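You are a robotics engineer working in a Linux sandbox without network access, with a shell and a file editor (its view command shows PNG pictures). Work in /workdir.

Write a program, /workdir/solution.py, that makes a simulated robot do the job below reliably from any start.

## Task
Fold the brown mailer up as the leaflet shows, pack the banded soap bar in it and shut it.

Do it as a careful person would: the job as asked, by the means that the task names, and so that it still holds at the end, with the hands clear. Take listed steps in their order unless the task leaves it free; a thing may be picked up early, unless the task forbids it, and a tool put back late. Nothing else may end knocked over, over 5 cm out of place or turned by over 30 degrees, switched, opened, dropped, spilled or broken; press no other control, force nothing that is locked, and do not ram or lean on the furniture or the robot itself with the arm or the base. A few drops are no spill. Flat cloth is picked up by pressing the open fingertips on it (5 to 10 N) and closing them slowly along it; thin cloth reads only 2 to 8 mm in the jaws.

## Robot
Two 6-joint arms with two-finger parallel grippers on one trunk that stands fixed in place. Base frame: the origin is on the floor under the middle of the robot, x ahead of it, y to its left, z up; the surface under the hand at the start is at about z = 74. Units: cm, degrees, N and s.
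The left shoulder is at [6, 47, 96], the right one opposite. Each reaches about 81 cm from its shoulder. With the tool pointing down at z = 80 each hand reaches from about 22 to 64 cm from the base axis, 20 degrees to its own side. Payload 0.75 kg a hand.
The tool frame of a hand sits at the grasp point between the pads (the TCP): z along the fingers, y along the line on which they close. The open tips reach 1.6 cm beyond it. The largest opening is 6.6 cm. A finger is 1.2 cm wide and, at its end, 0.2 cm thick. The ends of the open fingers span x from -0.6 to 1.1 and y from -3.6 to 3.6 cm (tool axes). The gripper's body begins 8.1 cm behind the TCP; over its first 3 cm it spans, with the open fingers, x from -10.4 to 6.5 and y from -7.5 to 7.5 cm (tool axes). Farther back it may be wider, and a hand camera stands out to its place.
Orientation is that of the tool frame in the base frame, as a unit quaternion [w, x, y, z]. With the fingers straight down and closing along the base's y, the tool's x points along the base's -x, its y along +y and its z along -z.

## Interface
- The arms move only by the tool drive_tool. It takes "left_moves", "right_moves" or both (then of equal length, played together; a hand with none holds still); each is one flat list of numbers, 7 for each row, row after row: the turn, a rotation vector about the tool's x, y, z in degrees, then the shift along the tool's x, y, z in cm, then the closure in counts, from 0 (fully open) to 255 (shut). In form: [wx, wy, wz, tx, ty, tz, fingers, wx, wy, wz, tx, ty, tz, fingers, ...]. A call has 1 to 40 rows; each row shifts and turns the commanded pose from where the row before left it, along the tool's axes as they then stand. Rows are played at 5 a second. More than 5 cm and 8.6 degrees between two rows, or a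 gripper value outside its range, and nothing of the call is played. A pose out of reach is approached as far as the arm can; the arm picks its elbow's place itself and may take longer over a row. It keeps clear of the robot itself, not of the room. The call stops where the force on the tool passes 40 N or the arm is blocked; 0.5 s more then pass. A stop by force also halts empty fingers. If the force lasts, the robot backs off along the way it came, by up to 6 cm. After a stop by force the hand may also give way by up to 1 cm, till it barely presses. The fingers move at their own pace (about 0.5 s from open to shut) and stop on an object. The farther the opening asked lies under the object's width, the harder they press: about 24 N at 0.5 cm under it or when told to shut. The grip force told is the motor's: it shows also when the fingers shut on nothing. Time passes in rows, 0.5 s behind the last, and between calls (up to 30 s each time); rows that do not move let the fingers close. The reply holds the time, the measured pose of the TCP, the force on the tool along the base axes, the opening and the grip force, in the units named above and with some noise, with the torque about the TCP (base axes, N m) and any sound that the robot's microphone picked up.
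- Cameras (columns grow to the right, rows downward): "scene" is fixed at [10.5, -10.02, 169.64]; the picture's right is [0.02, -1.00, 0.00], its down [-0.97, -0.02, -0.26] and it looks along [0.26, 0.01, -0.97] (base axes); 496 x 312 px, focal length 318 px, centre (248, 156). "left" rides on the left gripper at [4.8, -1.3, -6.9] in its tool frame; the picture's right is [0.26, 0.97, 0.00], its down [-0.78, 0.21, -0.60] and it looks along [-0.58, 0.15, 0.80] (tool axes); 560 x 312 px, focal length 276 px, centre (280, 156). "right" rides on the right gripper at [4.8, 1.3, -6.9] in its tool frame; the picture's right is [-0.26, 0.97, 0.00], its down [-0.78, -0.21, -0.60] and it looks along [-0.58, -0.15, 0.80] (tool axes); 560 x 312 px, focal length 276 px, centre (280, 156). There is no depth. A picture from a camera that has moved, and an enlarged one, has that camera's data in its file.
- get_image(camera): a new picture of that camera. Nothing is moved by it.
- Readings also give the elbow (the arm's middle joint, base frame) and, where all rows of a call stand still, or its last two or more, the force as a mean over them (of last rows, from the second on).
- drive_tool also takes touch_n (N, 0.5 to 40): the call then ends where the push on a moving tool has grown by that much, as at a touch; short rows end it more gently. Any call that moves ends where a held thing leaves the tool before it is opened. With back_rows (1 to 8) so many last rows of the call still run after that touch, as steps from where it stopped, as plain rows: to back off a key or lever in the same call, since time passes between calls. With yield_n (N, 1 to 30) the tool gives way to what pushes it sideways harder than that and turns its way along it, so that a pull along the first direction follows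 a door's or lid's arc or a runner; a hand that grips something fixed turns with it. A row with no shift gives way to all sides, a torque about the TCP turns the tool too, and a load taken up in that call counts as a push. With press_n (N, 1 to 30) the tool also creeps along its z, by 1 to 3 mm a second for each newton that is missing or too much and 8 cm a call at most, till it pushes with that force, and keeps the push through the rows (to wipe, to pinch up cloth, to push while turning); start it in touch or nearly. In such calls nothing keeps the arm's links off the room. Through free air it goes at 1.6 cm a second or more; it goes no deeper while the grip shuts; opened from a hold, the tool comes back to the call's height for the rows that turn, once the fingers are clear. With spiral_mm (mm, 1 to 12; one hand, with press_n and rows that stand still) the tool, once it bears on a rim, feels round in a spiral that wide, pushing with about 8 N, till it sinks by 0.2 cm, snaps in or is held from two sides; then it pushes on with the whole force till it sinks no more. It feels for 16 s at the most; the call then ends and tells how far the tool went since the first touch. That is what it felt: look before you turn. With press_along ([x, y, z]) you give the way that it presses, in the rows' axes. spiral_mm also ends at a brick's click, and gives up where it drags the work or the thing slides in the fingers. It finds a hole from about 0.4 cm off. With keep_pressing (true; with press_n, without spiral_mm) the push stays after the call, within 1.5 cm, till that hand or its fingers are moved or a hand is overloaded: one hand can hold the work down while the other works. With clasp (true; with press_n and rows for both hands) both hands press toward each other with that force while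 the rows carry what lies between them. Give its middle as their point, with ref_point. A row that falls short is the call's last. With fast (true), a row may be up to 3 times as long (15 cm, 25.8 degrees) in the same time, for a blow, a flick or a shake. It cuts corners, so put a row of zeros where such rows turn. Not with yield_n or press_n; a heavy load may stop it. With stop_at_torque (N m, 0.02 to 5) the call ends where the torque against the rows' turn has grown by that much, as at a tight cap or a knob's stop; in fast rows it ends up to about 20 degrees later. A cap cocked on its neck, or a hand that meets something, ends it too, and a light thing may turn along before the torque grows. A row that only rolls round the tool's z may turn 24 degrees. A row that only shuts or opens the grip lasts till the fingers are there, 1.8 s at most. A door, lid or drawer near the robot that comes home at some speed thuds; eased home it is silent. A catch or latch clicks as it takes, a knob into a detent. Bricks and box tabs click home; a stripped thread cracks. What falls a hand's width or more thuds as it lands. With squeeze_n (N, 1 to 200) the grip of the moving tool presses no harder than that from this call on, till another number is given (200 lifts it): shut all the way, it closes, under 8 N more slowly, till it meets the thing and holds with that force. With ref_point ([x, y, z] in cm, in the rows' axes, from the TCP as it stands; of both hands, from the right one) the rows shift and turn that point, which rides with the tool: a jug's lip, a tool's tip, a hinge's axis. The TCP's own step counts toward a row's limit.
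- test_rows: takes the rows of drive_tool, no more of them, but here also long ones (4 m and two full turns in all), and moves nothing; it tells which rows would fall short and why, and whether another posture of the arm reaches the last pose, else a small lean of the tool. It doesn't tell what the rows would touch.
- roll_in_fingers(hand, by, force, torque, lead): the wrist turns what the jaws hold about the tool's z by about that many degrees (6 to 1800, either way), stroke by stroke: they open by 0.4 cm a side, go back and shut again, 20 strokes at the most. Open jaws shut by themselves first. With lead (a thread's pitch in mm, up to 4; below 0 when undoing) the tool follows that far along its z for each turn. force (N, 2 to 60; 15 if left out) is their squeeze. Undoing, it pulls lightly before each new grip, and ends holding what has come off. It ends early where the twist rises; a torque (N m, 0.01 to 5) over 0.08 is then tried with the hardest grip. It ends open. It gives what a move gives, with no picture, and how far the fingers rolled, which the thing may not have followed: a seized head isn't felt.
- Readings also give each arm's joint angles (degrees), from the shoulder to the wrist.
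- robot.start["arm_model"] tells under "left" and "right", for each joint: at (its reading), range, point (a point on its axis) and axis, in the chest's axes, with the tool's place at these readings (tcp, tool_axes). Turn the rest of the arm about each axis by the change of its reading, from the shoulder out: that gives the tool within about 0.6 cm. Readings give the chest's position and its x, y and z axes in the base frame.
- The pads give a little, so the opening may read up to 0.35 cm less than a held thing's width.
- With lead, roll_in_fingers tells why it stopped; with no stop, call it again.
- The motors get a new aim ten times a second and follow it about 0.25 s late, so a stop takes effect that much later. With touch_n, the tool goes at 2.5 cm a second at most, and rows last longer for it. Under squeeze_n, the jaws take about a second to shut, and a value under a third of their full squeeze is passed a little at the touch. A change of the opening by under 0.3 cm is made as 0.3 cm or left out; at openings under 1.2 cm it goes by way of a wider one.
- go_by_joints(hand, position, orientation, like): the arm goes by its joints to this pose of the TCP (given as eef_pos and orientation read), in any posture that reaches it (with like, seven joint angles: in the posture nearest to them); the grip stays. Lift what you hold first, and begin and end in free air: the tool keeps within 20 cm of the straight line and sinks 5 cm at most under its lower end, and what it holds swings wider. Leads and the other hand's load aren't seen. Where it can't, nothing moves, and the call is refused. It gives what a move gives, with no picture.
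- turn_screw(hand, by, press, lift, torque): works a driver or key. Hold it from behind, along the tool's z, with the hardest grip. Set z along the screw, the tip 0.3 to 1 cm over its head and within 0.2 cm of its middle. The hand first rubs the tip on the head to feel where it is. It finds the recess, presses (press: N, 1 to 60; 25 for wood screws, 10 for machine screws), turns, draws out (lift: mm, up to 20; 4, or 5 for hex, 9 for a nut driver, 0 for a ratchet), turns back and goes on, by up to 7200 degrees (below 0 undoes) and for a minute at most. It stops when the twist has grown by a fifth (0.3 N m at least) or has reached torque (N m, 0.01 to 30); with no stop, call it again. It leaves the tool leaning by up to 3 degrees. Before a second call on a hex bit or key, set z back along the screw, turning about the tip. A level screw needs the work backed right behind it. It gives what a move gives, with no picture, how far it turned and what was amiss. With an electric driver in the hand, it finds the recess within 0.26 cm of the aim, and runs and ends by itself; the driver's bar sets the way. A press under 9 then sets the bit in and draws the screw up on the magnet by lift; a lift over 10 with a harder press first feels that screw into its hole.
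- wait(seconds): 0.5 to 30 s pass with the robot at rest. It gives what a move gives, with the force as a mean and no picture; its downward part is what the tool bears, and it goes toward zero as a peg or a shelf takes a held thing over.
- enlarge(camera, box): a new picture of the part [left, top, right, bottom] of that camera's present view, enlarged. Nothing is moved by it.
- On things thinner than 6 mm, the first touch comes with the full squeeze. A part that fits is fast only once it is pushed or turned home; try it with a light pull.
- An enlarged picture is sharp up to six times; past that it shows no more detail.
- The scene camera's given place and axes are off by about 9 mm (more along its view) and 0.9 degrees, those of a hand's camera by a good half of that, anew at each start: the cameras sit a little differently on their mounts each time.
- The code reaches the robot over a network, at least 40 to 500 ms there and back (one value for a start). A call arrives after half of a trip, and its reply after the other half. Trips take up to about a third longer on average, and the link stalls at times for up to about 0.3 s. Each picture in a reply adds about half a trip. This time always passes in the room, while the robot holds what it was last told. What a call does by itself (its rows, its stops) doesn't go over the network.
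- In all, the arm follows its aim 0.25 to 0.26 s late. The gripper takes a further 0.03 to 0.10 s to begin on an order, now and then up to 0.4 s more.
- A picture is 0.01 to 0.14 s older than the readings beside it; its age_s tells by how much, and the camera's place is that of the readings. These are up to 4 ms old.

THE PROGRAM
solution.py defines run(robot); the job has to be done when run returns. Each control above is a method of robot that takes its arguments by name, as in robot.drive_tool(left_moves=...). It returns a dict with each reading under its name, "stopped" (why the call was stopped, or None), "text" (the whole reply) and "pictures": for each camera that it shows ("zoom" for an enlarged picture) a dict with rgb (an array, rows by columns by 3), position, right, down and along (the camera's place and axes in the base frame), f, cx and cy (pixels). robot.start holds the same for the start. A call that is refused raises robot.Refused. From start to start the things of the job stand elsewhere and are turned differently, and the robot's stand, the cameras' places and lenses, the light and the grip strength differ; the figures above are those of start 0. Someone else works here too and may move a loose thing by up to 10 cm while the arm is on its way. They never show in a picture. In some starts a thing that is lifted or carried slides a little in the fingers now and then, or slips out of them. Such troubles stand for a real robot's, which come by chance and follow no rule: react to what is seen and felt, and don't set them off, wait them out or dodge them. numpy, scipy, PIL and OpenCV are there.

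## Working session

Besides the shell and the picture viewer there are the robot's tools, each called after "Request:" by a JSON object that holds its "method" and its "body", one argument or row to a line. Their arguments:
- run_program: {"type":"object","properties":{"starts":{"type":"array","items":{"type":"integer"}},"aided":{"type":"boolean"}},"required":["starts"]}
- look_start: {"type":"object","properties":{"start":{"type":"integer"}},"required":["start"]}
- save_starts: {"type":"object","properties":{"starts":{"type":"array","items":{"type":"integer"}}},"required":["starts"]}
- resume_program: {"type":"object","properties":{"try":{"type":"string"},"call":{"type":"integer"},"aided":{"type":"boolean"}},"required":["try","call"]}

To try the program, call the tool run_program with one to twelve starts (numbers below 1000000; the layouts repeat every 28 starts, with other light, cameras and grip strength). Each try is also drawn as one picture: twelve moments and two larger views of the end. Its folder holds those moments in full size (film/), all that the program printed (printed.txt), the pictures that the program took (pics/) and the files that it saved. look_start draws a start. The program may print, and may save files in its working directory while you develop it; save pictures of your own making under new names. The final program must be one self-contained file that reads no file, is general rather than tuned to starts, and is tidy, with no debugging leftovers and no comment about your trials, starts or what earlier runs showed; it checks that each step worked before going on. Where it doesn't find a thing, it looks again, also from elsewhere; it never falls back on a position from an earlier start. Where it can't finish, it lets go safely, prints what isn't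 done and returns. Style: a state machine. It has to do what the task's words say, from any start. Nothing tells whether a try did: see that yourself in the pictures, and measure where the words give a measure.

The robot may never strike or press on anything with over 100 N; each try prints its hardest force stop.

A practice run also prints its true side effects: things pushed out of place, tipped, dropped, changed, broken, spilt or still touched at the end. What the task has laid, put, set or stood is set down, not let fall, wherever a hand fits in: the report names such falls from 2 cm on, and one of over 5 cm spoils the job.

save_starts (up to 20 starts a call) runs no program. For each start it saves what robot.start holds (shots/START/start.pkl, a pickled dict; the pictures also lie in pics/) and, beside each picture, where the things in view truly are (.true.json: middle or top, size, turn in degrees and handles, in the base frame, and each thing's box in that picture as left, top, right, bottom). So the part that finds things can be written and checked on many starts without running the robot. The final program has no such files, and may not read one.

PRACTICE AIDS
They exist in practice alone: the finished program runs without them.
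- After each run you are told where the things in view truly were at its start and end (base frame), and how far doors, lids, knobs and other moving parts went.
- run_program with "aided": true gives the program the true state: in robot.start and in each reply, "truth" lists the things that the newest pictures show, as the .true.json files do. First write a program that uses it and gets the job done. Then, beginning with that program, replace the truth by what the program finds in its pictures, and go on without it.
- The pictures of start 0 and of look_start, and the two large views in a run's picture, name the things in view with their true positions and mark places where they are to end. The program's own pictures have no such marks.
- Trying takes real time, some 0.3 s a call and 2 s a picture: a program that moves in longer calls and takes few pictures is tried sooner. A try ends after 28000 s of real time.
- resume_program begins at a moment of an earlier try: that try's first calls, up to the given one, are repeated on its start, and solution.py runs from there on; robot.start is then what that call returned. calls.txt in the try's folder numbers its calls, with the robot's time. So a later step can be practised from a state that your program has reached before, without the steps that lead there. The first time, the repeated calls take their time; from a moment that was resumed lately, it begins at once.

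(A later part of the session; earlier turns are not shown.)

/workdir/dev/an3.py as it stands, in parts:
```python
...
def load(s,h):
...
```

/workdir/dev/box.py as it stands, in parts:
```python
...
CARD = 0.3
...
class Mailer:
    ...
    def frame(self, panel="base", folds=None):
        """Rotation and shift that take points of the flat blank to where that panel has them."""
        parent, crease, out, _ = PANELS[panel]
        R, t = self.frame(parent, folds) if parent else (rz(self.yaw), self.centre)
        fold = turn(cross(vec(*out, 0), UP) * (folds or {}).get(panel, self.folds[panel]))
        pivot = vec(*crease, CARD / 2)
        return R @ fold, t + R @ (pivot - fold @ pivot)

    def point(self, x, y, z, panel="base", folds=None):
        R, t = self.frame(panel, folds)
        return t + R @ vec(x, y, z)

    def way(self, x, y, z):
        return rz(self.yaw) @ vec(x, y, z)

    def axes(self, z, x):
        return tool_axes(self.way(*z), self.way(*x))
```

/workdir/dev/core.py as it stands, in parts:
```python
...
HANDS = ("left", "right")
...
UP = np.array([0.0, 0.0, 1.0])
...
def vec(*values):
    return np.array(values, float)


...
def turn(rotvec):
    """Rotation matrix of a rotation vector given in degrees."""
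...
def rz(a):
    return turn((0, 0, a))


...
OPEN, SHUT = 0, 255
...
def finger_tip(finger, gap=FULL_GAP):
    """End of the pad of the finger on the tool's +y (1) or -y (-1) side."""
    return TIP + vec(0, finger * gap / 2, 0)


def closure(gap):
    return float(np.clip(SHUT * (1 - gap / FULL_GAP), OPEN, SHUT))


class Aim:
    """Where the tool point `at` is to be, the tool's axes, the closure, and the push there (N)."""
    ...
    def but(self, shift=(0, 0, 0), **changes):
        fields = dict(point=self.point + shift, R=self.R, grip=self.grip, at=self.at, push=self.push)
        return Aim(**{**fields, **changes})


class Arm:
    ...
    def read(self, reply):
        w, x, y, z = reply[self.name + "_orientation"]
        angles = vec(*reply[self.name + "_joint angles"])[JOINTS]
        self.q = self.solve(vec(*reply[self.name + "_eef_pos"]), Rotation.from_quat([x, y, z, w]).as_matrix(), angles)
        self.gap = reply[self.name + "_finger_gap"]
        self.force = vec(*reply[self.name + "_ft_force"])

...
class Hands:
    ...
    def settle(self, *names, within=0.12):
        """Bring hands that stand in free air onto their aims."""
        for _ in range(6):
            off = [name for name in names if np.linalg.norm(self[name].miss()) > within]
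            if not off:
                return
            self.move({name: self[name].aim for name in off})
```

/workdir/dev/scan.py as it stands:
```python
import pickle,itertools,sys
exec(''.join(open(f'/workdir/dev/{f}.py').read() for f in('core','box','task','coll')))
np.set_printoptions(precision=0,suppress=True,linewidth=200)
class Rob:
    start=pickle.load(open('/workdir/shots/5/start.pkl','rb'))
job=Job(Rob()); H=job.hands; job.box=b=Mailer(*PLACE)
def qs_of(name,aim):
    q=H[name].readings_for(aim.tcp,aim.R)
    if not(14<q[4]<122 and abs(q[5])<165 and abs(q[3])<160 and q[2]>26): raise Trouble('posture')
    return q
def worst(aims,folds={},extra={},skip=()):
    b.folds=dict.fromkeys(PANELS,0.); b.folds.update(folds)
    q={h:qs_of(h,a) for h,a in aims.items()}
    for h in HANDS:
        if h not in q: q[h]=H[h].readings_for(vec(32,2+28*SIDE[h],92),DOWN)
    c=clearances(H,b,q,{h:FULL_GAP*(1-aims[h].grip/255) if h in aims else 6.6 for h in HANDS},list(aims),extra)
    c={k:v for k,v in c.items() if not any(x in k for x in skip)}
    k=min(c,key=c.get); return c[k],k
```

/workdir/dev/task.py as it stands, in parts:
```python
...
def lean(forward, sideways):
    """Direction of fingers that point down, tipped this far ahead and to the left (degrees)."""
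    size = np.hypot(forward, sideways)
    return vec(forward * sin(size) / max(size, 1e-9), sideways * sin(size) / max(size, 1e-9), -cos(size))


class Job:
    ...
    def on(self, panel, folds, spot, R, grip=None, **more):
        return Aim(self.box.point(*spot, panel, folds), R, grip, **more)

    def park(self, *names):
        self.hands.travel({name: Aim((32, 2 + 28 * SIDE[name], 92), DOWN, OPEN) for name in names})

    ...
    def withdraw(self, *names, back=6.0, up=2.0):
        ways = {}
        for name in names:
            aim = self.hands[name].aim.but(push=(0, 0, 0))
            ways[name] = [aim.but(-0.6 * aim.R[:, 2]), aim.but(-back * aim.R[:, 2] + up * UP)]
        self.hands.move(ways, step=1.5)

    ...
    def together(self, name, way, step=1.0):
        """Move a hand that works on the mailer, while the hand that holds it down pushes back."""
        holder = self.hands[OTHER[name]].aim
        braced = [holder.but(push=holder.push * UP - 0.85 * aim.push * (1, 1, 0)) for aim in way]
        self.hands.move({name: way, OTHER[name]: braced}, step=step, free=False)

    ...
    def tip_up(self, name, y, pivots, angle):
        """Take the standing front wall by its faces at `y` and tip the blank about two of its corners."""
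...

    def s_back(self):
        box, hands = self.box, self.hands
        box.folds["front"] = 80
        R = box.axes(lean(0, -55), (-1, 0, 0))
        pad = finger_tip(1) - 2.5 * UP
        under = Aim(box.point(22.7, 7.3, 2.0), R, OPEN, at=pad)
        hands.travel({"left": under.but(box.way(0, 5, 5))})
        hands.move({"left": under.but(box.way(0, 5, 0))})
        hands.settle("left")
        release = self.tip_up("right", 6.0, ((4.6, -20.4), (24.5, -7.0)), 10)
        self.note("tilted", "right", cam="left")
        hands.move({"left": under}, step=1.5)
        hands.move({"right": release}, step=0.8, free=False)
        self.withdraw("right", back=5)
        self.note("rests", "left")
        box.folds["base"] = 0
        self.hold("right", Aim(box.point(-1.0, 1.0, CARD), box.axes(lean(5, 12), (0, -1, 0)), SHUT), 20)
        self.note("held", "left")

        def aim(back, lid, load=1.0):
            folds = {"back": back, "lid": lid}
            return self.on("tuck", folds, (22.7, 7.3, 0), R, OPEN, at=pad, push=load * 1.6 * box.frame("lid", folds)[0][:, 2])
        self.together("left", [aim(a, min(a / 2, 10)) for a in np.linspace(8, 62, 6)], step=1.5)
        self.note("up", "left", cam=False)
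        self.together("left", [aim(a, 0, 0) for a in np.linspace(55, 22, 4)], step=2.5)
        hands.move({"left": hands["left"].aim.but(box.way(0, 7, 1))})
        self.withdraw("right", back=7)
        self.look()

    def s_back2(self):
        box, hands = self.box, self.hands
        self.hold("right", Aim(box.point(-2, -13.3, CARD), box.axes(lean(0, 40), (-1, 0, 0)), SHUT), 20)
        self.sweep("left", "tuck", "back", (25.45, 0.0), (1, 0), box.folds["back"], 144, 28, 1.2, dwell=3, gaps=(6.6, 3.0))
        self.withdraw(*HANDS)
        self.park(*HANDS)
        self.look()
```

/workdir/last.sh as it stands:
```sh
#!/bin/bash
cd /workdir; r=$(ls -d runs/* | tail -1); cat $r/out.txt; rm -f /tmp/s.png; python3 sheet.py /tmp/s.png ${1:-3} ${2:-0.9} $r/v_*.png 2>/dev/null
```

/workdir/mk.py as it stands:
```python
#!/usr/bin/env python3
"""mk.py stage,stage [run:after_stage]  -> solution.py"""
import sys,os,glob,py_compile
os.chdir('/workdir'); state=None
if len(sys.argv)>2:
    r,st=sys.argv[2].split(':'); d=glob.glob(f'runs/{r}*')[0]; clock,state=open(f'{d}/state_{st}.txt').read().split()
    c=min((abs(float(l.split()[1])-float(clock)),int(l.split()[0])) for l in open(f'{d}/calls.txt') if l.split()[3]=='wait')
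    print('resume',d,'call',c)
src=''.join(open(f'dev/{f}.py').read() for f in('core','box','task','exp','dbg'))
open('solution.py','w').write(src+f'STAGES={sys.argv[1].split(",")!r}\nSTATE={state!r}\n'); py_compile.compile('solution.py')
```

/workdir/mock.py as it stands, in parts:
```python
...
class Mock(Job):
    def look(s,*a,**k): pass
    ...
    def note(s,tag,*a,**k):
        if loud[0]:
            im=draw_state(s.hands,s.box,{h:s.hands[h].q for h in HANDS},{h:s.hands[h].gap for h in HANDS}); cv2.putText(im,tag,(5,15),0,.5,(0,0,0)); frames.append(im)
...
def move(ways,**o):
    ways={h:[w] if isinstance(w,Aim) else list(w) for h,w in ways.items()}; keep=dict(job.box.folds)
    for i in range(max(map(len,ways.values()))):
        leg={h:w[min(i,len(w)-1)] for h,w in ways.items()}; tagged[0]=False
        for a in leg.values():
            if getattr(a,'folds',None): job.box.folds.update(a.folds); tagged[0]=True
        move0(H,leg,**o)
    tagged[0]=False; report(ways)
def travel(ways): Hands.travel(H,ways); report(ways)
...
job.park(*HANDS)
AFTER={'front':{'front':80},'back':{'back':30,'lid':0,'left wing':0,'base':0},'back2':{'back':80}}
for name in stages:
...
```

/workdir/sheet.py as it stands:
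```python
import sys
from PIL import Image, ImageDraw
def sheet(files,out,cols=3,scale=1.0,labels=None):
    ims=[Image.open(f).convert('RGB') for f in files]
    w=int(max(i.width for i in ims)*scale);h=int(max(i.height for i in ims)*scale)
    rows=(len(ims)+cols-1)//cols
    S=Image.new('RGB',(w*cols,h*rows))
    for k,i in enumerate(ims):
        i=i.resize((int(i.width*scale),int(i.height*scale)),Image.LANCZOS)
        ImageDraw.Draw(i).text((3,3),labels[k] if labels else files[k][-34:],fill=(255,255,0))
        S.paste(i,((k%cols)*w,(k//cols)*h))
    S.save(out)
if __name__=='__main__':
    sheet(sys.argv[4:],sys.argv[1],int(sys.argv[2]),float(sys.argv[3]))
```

```bash
cd /workdir; cat > /tmp/q.py <<'E'
exec(open('/workdir/dev/scan.py').read())
for az in (0,10,-10):
  for roll in (0,15,25,180,165,195):
    out=[]
    for back in (5,30,62):
        folds={'front':80,'back':back,'lid':min(back/2,10)}
        R=rz(az)@b.axes(lean(0,-55),(-1,0,0)); R=turn(b.way(0,-1,0)*0)@R@rz(roll)
        f=int(np.sign(-R[2,1])); pad=finger_tip(f)-2.5*UP
        a=Aim(b.point(22.7,7.3,0,'tuck',folds),R,OPEN,at=pad)
        try:
            w=worst({'left':a},folds,skip=(f'finger{f:+d}/tuck',)); q=qs_of('left',a); out.append(f'{w[0]:.1f} {w[1]} {q[2:]} dummy_z={-R[2,0]:.2f}')
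        except Trouble as e: out.append(str(e)[:12])
    print(az,roll,' | '.join(out))
E
python3 /tmp/q.py; python3 - <<'E'
import json,glob
for s in range(14):
    t=json.load(open(f'/workdir/shots/{s}/pics/000_scene.true.json'))
    t=t if isinstance(t,list) else t.get('things',t)
    for x in t:
        if 'leaf' in x['name'] or 'sheet' in x['name']: print(s,x); break
E
```

```text
0 0 0.0 l.dummy/leaflet [ 68.  73.  45. -17.] dummy_z=-0.00 | 0.6 l.finger+1/lid [ 79.  70.  45. -12.] dummy_z=-0.00 | 0.4 l.finger+1/lid [ 95.  72.  40. -10.] dummy_z=-0.00
0 15 0.0 l.dummy/leaflet [ 70.  75.  45. -34.] dummy_z=0.21 | 0.8 l.finger+1/lid [ 81.  72.  44. -28.] dummy_z=0.21 | 0.3 l.finger+1/lid [ 97.  73.  39. -26.] dummy_z=0.21
0 25 0.5 l.dummy/leaflet [ 72.  76.  44. -46.] dummy_z=0.35 | 0.9 l.finger+1/lid [ 83.  73.  43. -39.] dummy_z=0.35 | 0.3 l.finger+1/lid [ 98.  74.  39. -37.] dummy_z=0.35
0 180 0.0 l.finger-1/lid [ 71.  75.  44. 160.] dummy_z=0.00 | posture | posture
0 165 the left han | the left han | the left han
0 195 0.2 l.finger-1/lid [ 73.  77.  44. 143.] dummy_z=-0.21 | 0.2 l.finger-1/lid [ 84.  73.  43. 150.] dummy_z=-0.21 | 0.3 l.finger-1/lid [ 99.  75.  38. 152.] dummy_z=-0.21
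10 0 0.6 l.dummy/leaflet [ 75.  82.  36. -20.] dummy_z=-0.00 | 0.5 l.finger+1/lid [ 85.  77.  35. -12.] dummy_z=-0.00 | 0.5 l.finger+1/lid [100.  78.  30.  -9.] dummy_z=-0.00
10 15 0.8 l.finger+1/lid [ 77.  84.  35. -37.] dummy_z=0.21 | 0.7 l.finger+1/lid [ 87.  79.  34. -28.] dummy_z=0.21 | 0.5 l.finger+1/lid [101.  79.  29. -25.] dummy_z=0.21
10 25 0.9 l.finger+1/lid [ 78.  86.  35. -49.] dummy_z=0.35 | 0.9 l.finger+1/lid [ 88.  80.  33. -40.] dummy_z=0.35 | 0.5 l.finger+1/lid [102.  80.  28. -36.] dummy_z=0.35
10 180 0.0 l.finger-1/lid [ 77.  85.  35. 158.] dummy_z=0.00 | posture | posture
10 165 the left han | the left han | the left han
10 195 0.0 l.finger-1/left wing [ 79.  87.  34. 140.] dummy_z=-0.21 | 0.0 l.finger-1/lid [ 89.  81.  33. 149.] dummy_z=-0.21 | 0.4 l.finger-1/lid [103.  81.  28. 154.] dummy_z=-0.21
-10 0 0.0 l.dummy/leaflet [ 58.  66.  56. -16.] dummy_z=-0.00 | 0.6 l.finger+1/lid [ 71.  65.  55. -12.] dummy_z=-0.00 | 0.3 l.finger+1/lid [ 90.  67.  50. -12.] dummy_z=-0.00
-10 15 0.0 l.dummy/leaflet [ 62.  67.  55. -33.] dummy_z=0.21 | 0.7 l.finger+1/lid [ 74.  66.  54. -29.] dummy_z=0.21 | 0.2 l.finger+1/lid [ 92.  68.  50. -28.] dummy_z=0.21
-10 25 0.0 l.dummy/leaflet [ 64.  68.  54. -44.] dummy_z=0.35 | 0.7 l.finger+1/lid [ 76.  67.  54. -40.] dummy_z=0.35 | 0.1 l.finger+1/lid [ 93.  69.  49. -39.] dummy_z=0.35
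-10 180 0.2 l.finger-1/lid [ 62.  67.  55. 162.] dummy_z=0.00 | posture | posture
-10 165 the left han | the left han | the left han
-10 195 0.5 l.finger-1/lid [ 66.  69.  54. 145.] dummy_z=-0.21 | 0.3 l.finger-1/lid [ 77.  67.  53. 149.] dummy_z=-0.21 | 0.2 l.finger-1/lid [ 94.  69.  49. 151.] dummy_z=-0.21
```

```bash
cd /workdir; sed -i 's|R = box.axes(lean(0, -55), (-1, 0, 0))|R = rz(10) @ box.axes(lean(0, -55), (-1, 0, 0)) @ rz(18)|' dev/task.py; ./mock.py drag,front,back back;./mk.py back 043:front
```

```text
back
  s_back:166 l  l.rail/wood=1.1
  s_back:170 l  l.dummy/leaflet=1.0
rows 336
resume runs/043_start5 call (0.0, 58)
```

Request:
{"method": "resume_program", "body": {
  "try": "runs/043_start5",
  "call": 58,
  "aided": true
}}

```text
start 5: the program ran to its end; ended at 170 s after 30 calls; force stops 0; side effects: none; picture: runs/051_start5/film.png
truly, at the start (base frame, cm): brown mailer middle [32.4, -4.2, 74.1], turned -85.0 degrees; banded soap bar middle [46.8, -27.5, 75.5], turned 14.0 degrees; brown mailer inside top [32.8, -4.1, 74.3], turned -85.0 degrees; brown mailer left outer wall middle [31.4, 7.4, 74.1], turned to -0.0 degrees (shut 90.0, open 0.0); brown mailer left wall top middle [31.1, 10.5, 74.1], turned to -0.0 degrees (shut 90.0, open 0.0); brown mailer left back ear middle [39.2, 7.2, 74.1], turned to 0.0 degrees (shut 90.0, open 0.0); brown mailer left inner wall middle [30.8, 13.5, 74.1], turned to -0.0 degrees (shut 90.0, open 0.0); brown mailer left front ear middle [23.7, 5.9, 74.1], turned to -0.0 degrees (shut 90.0, open 0.0); guest soap middle [44.8, -37.0, 76.7], turned -93.0 degrees; brown mailer back wall middle [40.3, -3.5, 74.1], turned to -0.0 degrees (shut 90.0, open 0.0); guest soap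 middle [38.8, -37.0, 76.7], turned -88.0 degrees; brown mailer left lid wing middle [47.2, 6.8, 74.1], turned to 0.0 degrees (shut 90.0, open 0.0); brown mailer front wall middle [24.5, -4.8, 74.1], turned to 0.0 degrees (shut 90.0, open 0.0); guest soap middle [32.8, -37.0, 76.7], turned -92.0 degrees; brown mailer lid middle [48.0, -2.8, 74.1], turned to -0.0 degrees (shut 90.0, open 0.0); brown mailer right inner wall middle [33.9, -21.8, 74.1], turned to -0.0 degrees (shut 90.0, open 0.0)
truly, at the end (base frame, cm): brown mailer middle [35.8, 0.5, 74.2], turned -79.0 degrees; banded soap bar middle [46.8, -27.5, 75.5], turned 14.0 degrees; brown mailer inside top [36.2, 0.6, 74.3], turned -79.0 degrees; brown mailer left lid wing middle [48.2, 12.8, 78.9], turned to 0.0 degrees (shut 90.0, open 0.0); brown mailer front wall middle [30.3, -0.6, 76.8], turned to 79.9 degrees (shut 90.0, open 0.0); brown mailer tuck flap middle [56.5, 4.5, 82.3], turned to 0.0 degrees (shut 90.0, open 0.0); brown mailer back wall middle [43.3, 1.9, 75.4], turned to 26.7 degrees (shut 90.0, open 0.0); brown mailer left front ear middle [28.2, 10.0, 76.7], turned to -0.7 degrees (shut 90.0, open 0.0); brown mailer lid middle [50.0, 3.2, 78.9], turned to 0.8 degrees (shut 90.0, open 0.0); brown mailer left outer wall middle [33.6, 11.9, 74.2], turned to 0.0 degrees (shut 90.0, open 0.0); brown mailer left back ear middle [41.1, 12.4, 75.3], turned to 0.1 degrees (shut 90.0, open 0.0); brown mailer right outer wall middle [38.0, -10.9, 74.2], turned to 0.7 degrees (shut 90.0, open 0.0); brown mailer right back ear middle [45.2, -8.6, 75.3], turned to 0.3 degrees (shut 90.0, open 0.0); brown mailer left wall top middle [33.0, 14.9, 74.2], turned to -0.0 degrees (shut 90.0, open 0.0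); brown mailer right wall top middle [38.6, -13.9, 74.2], turned to 0.1 degrees (shut 90.0, open 0.0); brown mailer right lid wing middle [51.9, -6.3, 79.0], turned to 1.4 degrees (shut 90.0, open 0.0)
truly, parts that move: brown mailer left outer wall turns from 90 (shut) to 0 (open) degrees: -0 at the start, -0 to -0 on the way, 0 at the end; brown mailer left wall top turns from 90 (shut) to 0 (open) degrees: -0 at the start, -0 to -0 on the way, -0 at the end; brown mailer left back ear turns from 90 (shut) to 0 (open) degrees: 0 at the start, 0 to 0.1 on the way, 0.1 at the end; brown mailer left inner wall turns from 90 (shut) to 0 (open) degrees: -0 at the start, -0 to -0 on the way, -0 at the end; brown mailer left front ear turns from 90 (shut) to 0 (open) degrees: -0 at the start, -0.7 to -0 on the way, -0.7 at the end; brown mailer back wall turns from 90 (shut) to 0 (open) degrees: -0 at the start, -0 to 61.8 on the way, 26.7 at the end; brown mailer left lid wing turns from 90 (shut) to 0 (open) degrees: 0 at the start, 0 to 0 on the way, 0 at the end; brown mailer front wall turns from 90 (shut) to 0 (open) degrees: 0 at the start, 0 to 86 on the way, 79.9 at the end
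```

```bash
/workdir/last.sh
```

```text
   tilted r miss [-0.12 -0.05 -0.24] F [10. 19. -3.] gap 0.2
[9] tilted M [35.9  0.5] 12.0 (10, 77.3) front=86 Rw=2
   rests l miss [-0.08 -0.19  0.04] F [ 2. -1. -0.] gap 6.61
[10] rests M [35.7  0.5] 11.0 (2, 74.3) front=80
   held l miss [-0.07 -0.18  0.03] F [ 1. -1. -0.] gap 6.61
[11] held M [35.8  0.6] 11.0 (0, 74.1) back=3 front=80 lid=2
   up l miss [ 0.05  0.29 -0.24] F [ 3. -2. -4.] gap 6.61
[12] up M [35.8  0.6] 11.0 (0, 74.1) back=62 front=80 lid=11
[13] look M [35.8  0.5] 11.0 (0, 74.2) back=27 front=80
```

View /tmp/s.png

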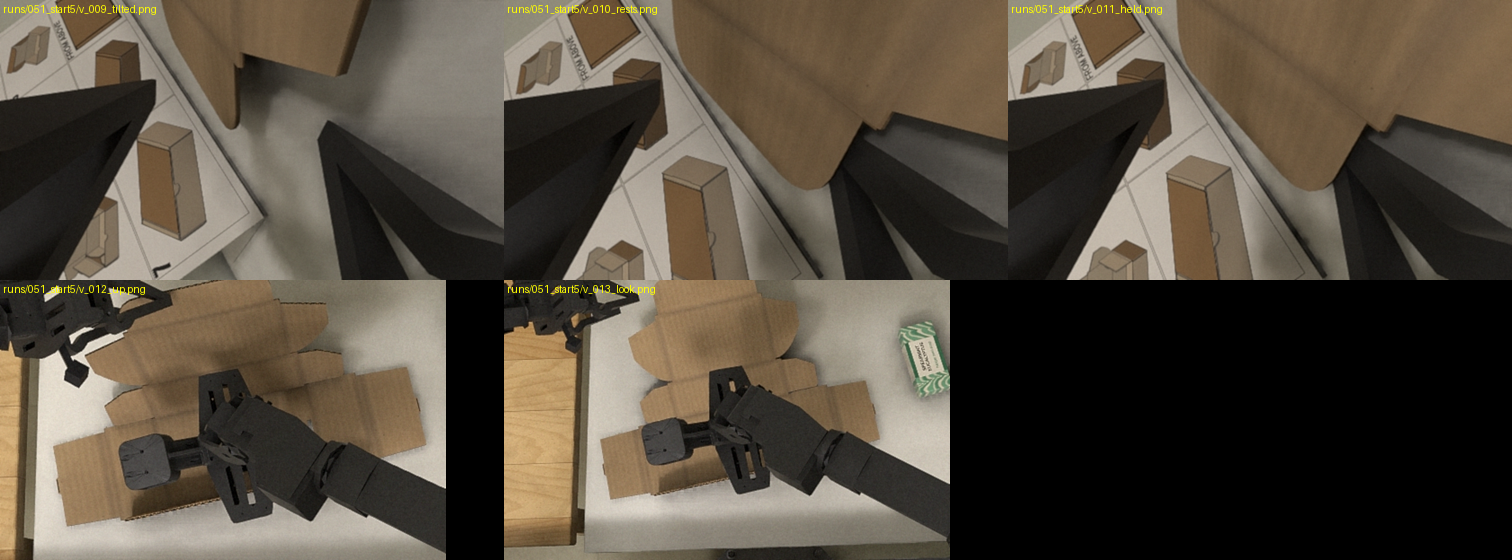

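```bash
cd /workdir; cat > /tmp/q.py <<'E'
exec(open('/workdir/dev/scan.py').read())
hold=Aim(b.point(-2,-13.3,CARD),b.axes(lean(0,40),(-1,0,0)),SHUT)
# finger from the left on the tuck's side edge, whole sweep
for ln,az,r0,gap in ((55,10,18,6.6),(50,0,18,6.6),(45,0,0,0),(35,0,0,0)):
    out=[]
    for back in (27,60,90,115,130,144):
        folds={'front':80,'back':min(back,140),'lid':10+max(0,back-140)}
        R=rz(az)@b.axes(lean(0,-ln),(-1,0,0))@rz(r0)
        pad=finger_tip(1,gap)-(2.5 if back<100 else 0)*UP
        a=Aim(b.point(22.7,7.3 if back<100 else 5,0,'tuck',folds),R,closure(gap),at=pad)
        try:
            w=worst({'left':a,'right':hold},folds,skip=('finger+1/tuck','finger+1/lid')+(('finger-1/tuck','finger-1/lid') if gap<1 else ())); q=qs_of('left',a); out.append(f'{w[0]:.1f} {w[1]} {q[2]:.0f},{q[4]:.0f}')
        except Trouble as e: out.append(str(e)[:12])
    print(ln,az,r0,gap,' | '.join(out))
E
python3 /tmp/q.py; ./mk.py back2 051:back
```

```text
55 10 18 6.6 1.4 l.finger+1/left wing 86,34 | 1.2 l.finger+1/left wing 101,29 | 1.1 l.finger-1/tuck 114,21 | posture | 2.4 r.finger+1/right front ear 127,16 | posture
50 0 18 6.6 1.5 l.finger+1/left wing 78,43 | 1.2 l.finger+1/left wing 93,39 | 1.0 l.finger-1/tuck 108,30 | 1.4 r.rail/right wing 117,22 | 2.4 r.finger+1/right front ear 122,17 | 2.4 r.finger+1/right wing 125,18
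45 0 0 0 1.3 l.finger+1/left wing 77,44 | 1.3 l.finger+1/left wing 94,40 | 1.5 l.finger+1/left wing 110,31 | 1.4 r.rail/right wing 119,22 | 2.4 r.finger+1/right front ear 124,17 | 2.1 l.finger+1/left wing 126,16
35 0 0 0 1.3 l.finger+1/left wing 71,47 | 1.2 l.finger+1/left wing 88,44 | 1.3 l.finger+1/left wing 103,36 | 1.4 r.rail/right wing 111,28 | 2.4 r.finger+1/right front ear 117,21 | 2.4 r.finger+1/right wing 120,14
resume runs/051_start5 call (0.0, 88)
```

```bash
cd /workdir; cat > /tmp/q.py <<'E'
exec(open('/workdir/dev/scan.py').read())
for hx,hy,hl in ((-2,-13.3,(0,40)),(-2,-11.5,(0,42)),(0,-12.5,(0,42)),(-3.5,-10,(0,42))):
  hold=Aim(b.point(hx,hy,CARD),b.axes(lean(*hl),(-1,0,0)),SHUT)
  print(hx,hy,[f"{w[0]:.1f} {w[1]}" for w in (worst({'right':hold},{'front':80,'back':a,'lid':10}) for a in (90,105,115,125,135,140))])
hold=Aim(b.point(-2,-13.3,CARD),b.axes(lean(0,40),(-1,0,0)),SHUT)
for az1,ln1,r1 in ((-15,55,18),(-25,50,18),(-25,55,0),(-20,60,0)):
    out=[]
    for back in (27,60,75,90,105,115,130,144):
        f=np.clip((back-27)/(100-27),0,1); az=10+(az1-10)*f; ln=55+(ln1-55)*f; r0=18+(r1-18)*f
        folds={'front':80,'back':min(back,140),'lid':10+max(0,back-140)}
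        R=rz(az)@b.axes(lean(0,-ln),(-1,0,0))@rz(r0)
        pad=finger_tip(1)+vec(np.interp(back,(30,70),(0.3,0.7)),0,-np.interp(back,(50,90),(2.5,0)))
        a=Aim(b.point(22.7,np.interp(back,(50,90),(7.3,5)),0,'tuck',folds),R,OPEN,at=pad)
        try:
            w=worst({'left':a},folds,skip=('finger+1/tuck','finger+1/lid')); q=qs_of('left',a); out.append(f'{w[0]:.1f} {w[1]} {q[3]:.0f},{q[4]:.0f}')
        except Trouble as e: out.append(str(e)[:12])
    print(az1,ln1,r1,' | '.join(out))
E
python3 /tmp/q.py
```

```text
-2 -13.3 ['2.4 r.finger+1/right front ear', '1.2 r.rail/right wing', '1.4 r.rail/right wing', '2.4 r.finger+1/right front ear', '2.4 r.finger+1/right front ear', '2.4 r.finger+1/right front ear']
-2 -11.5 ['2.1 r.finger-1/right front ear', '0.0 r.rail/right wing', '0.5 r.rail/right wing', '1.4 r.rail/right wing', '1.2 r.finger+1/right wing', '0.9 r.finger+1/right wing']
0 -12.5 ['0.9 r.rail/right wing', '0.8 r.rail/right wing', '1.1 r.rail/right wing', '0.8 r.finger+1/right back ear', '0.5 r.finger+1/right back ear', '0.4 r.finger+1/right back ear']
-3.5 -10 ['0.5 r.finger-1/right front ear', '0.2 r.rail/right wing', '0.0 r.rail/right wing', '0.3 r.finger+1/right wing', '0.0 r.finger+1/right wing', '0.0 r.finger+1/right wing']
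-15 55 18 1.7 l.finger+1/left wing 78,34 | 1.9 l.finger+1/left wing 71,42 | 2.5 l.finger-1/tuck 70,44 | 2.9 l.finger-1/tuck 70,45 | 2.9 l.finger+1/left wing 74,43 | 2.7 l.finger+1/left wing 80,40 | 2.5 l.finger+1/left wing 92,36 | 2.1 l.finger+1/left wing 104,34
-25 50 18 1.7 l.finger+1/left wing 78,34 | 2.0 l.finger+1/left wing 65,46 | 2.6 l.finger+1/left wing 62,50 | 2.9 l.finger-1/tuck 60,53 | 3.0 l.finger-1/tuck 61,52 | 2.9 l.finger+1/left wing 64,48 | 2.6 l.finger+1/left wing 72,42 | 2.2 l.finger+1/left wing 81,38
-25 55 0 1.7 l.finger+1/left wing 78,34 | 1.9 l.finger+1/left wing 68,47 | 2.2 l.finger-1/tuck 66,51 | 3.0 l.finger+1/left wing 66,54 | 2.9 l.finger+1/left wing 68,54 | 2.7 l.finger+1/left wing 72,50 | 2.3 l.finger+1/left wing 80,45 | 1.8 l.finger+1/left wing 88,43
-20 60 0 1.7 l.finger+1/left wing 78,34 | 1.9 l.finger+1/left wing 74,45 | 2.4 l.finger+1/left wing 74,49 | 2.9 l.finger+1/left wing 75,51 | 2.7 l.finger+1/left wing 78,51 | 2.5 l.finger+1/left wing 83,48 | 2.0 l.finger+1/left wing 93,45 | 1.5 l.finger+1/left wing 102,44
```

```bash
cd /workdir; python3 - <<'E'
s=open('dev/task.py').read()
i=s.index('    def s_back(self):')
s=s[:i]+'''    def s_back(self):
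        box, hands = self.box, self.hands
        box.folds["front"] = 80

        def fork(angle, load=0.0):
            bend = min(angle / 3, 10) * load
            folds = {"back": min(angle, 140), "lid": bend + max(angle - 140, 0)}
            R = rz(np.interp(angle, (27, 100), (10, -20))) @ box.axes(lean(0, -54), (-1, 0, 0)) @ rz(18)
            edge = np.interp(angle, (50, 90), (1, 0))
            return self.on("tuck", folds, (22.7, 5 + 2.3 * edge, 0), R, OPEN, at=finger_tip(1) + vec(0.7 * (1 - edge), 0, -2.5 * edge),
                           push=load * 1.6 * box.frame("lid", folds)[0][:, 2])
        under = fork(6.5)
        hands.travel({"left": under.but(box.way(0, 4.5, 5))})
        hands.move({"left": under.but(box.way(0, 4.5, 0))})
        hands.settle("left")
        lower = self.tip_up("right", 6.0, ((4.6, -20.4), (24.5, -7.0)), 10)
        hands.move({"left": under}, step=1.5)
        hands.move({"right": lower}, step=0.8, free=False)
        self.withdraw("right", back=5)
        self.hold("right", Aim(box.point(-1.0, 1.0, CARD), box.axes(lean(5, 12), (0, -1, 0)), SHUT), 20)
        self.together("left", [fork(a, 1) for a in np.linspace(8, 62, 6)], step=1.5)
        self.together("left", [fork(a) for a in np.linspace(55, 26, 4)], step=2.5)
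        self.withdraw("right", back=7)
        self.note("half", "left", cam=False)
        self.hold("right", Aim(box.point(-2, -13.3, CARD), box.axes(lean(0, 40), (-1, 0, 0)), SHUT), 20)
        self.together("left", [fork(a, 1) for a in np.linspace(32, 80, 5)], step=1.5)
        self.note("80", "left", cam=False)
        self.together("left", [fork(a, 1) for a in np.linspace(90, 143, 6)], step=1.5)
        self.robot.wait(seconds=3)
        self.note("143", "left", cam=False)
        self.together("left", [fork(a) for a in np.linspace(135, 70, 6)], step=2.5)
        box.folds["back"] = 80
        self.withdraw(*HANDS)
        self.park(*HANDS)
        self.look()
'''
open('dev/task.py','w').write(s)
m=open('mock.py').read()
m=m.replace("'back':{'back':30,'lid':0,'left wing':0,'base':0},'back2':{'back':80}","'back':{'back':80,'lid':0}")
open('mock.py','w').write(m)
E
./mock.py drag,front,back back;./mk.py back 043:front
```

```text
back
  s_back:175 l  l.finger+1/tuck=0.0 l.dummy/leaflet=1.0
rows 419
resume runs/043_start5 call (0.0, 58)
```

Request:
{"method": "resume_program", "body": {
  "try": "runs/043_start5",
  "call": 58,
  "aided": true
}}

```text
start 5: the program ran to its end; ended at 206 s after 43 calls; force stops 0; side effects: none; picture: runs/052_start5/film.png
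truly, at the start (base frame, cm): brown mailer middle [32.4, -4.2, 74.1], turned -85.0 degrees; banded soap bar middle [46.8, -27.5, 75.5], turned 14.0 degrees; brown mailer inside top [32.8, -4.1, 74.3], turned -85.0 degrees; brown mailer left outer wall middle [31.4, 7.4, 74.1], turned to -0.0 degrees (shut 90.0, open 0.0); brown mailer left wall top middle [31.1, 10.5, 74.1], turned to -0.0 degrees (shut 90.0, open 0.0); brown mailer left back ear middle [39.2, 7.2, 74.1], turned to 0.0 degrees (shut 90.0, open 0.0); brown mailer left inner wall middle [30.8, 13.5, 74.1], turned to -0.0 degrees (shut 90.0, open 0.0); brown mailer left front ear middle [23.7, 5.9, 74.1], turned to -0.0 degrees (shut 90.0, open 0.0); guest soap middle [44.8, -37.0, 76.7], turned -93.0 degrees; brown mailer back wall middle [40.3, -3.5, 74.1], turned to -0.0 degrees (shut 90.0, open 0.0); guest soap middle [38.8, -37.0, 76.7], turned -88.0 degrees; brown mailer left lid wing middle [47.2, 6.8, 74.1], turned to 0.0 degrees (shut 90.0, open 0.0); brown mailer front wall middle [24.5, -4.8, 74.1], turned to 0.0 degrees (shut 90.0, open 0.0); guest soap middle [32.8, -37.0, 76.7], turned -92.0 degrees; brown mailer lid middle [48.0, -2.8, 74.1], turned to -0.0 degrees (shut 90.0, open 0.0); brown mailer right inner wall middle [33.9, -21.8, 74.1], turned to -0.0 degrees (shut 90.0, open 0.0)
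truly, at the end (base frame, cm): brown mailer middle [35.7, 0.3, 74.2], turned -79.0 degrees; banded soap bar middle [46.8, -27.5, 75.5], turned 14.0 degrees; brown mailer inside top [36.1, 0.3, 74.3], turned -79.0 degrees; guest soap middle [32.8, -37.0, 76.7], turned -92.0 degrees; guest soap middle [26.8, -37.0, 76.7], turned -87.0 degrees; guest soap middle [38.8, -37.0, 76.7], turned -88.0 degrees; brown mailer right front ear middle [32.2, -11.3, 76.7], turned to -0.7 degrees (shut 90.0, open 0.0); brown mailer right inner wall middle [39.1, -17.1, 74.2], turned to -0.0 degrees (shut 90.0, open 0.0); brown mailer left lid wing middle [40.7, 11.1, 84.5], turned to 0.0 degrees (shut 90.0, open 0.0); brown mailer left inner wall middle [32.4, 17.6, 74.2], turned to -0.0 degrees (shut 90.0, open 0.0); brown mailer right lid wing middle [44.3, -7.9, 84.5], turned to 1.4 degrees (shut 90.0, open 0.0); brown mailer right wall top middle [38.5, -14.2, 74.2], turned to 0.6 degrees (shut 90.0, open 0.0); guest soap middle [44.8, -37.0, 76.7], turned -93.0 degrees; brown mailer left wall top middle [32.9, 14.7, 74.2], turned to -0.0 degrees (shut 90.0, open 0.0); brown mailer right outer wall middle [37.9, -11.1, 74.1], turned to -0.0 degrees (shut 90.0, open 0.0); brown mailer left back ear middle [39.3, 11.9, 76.7], turned to -1.0 degrees (shut 90.0, open 0.0)
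truly, parts that move: brown mailer left outer wall turns from 90 (shut) to 0 (open) degrees: -0 at the start, -0 to -0 on the way, 0 at the end; brown mailer left wall top turns from 90 (shut) to 0 (open) degrees: -0 at the start, -0 to -0 on the way, -0 at the end; brown mailer left back ear turns from 90 (shut) to 0 (open) degrees: 0 at the start, -4.4 to 0.1 on the way, -1 at the end; brown mailer left inner wall turns from 90 (shut) to 0 (open) degrees: -0 at the start, -0 to -0 on the way, -0 at the end; brown mailer left front ear turns from 90 (shut) to 0 (open) degrees: -0 at the start, -0.7 to -0 on the way, -0.7 at the end; brown mailer back wall turns from 90 (shut) to 0 (open) degrees: -0 at the start, -0 to 137.6 on the way, 77.7 at the end; brown mailer left lid wing turns from 90 (shut) to 0 (open) degrees: 0 at the start, 0 to 0 on the way, 0 at the end; brown mailer front wall turns from 90 (shut) to 0 (open) degrees: 0 at the start, 0 to 86.6 on the way, 79.9 at the end
```

```bash
/workdir/last.sh 2 1
```

```text
   half l miss [0.16 0.24 0.15] F [ 4. -2.  0.] gap 6.61
[9] half M [35.7  0.3] 11.0 (0, 74.2) back=26 front=80
   80 l miss [-0.15 -0.04 -0.09] F [ 3. -2. -2.] gap 6.61
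[10] 80 M [35.7  0.4] 11.0 (3, 74.5) back=82 front=80 lid=8 Ro=2
   143 l miss [ 0.22  0.07 -0.1 ] F [ 1. -2. -1.] gap 6.58
[11] 143 M [35.7  0.4] 11.0 (0, 74.2) back=138 front=80 Lbe=-4 lid=16 Rbe=-4
[12] look M [35.7  0.3] 11.0 (0, 74.2) 
```

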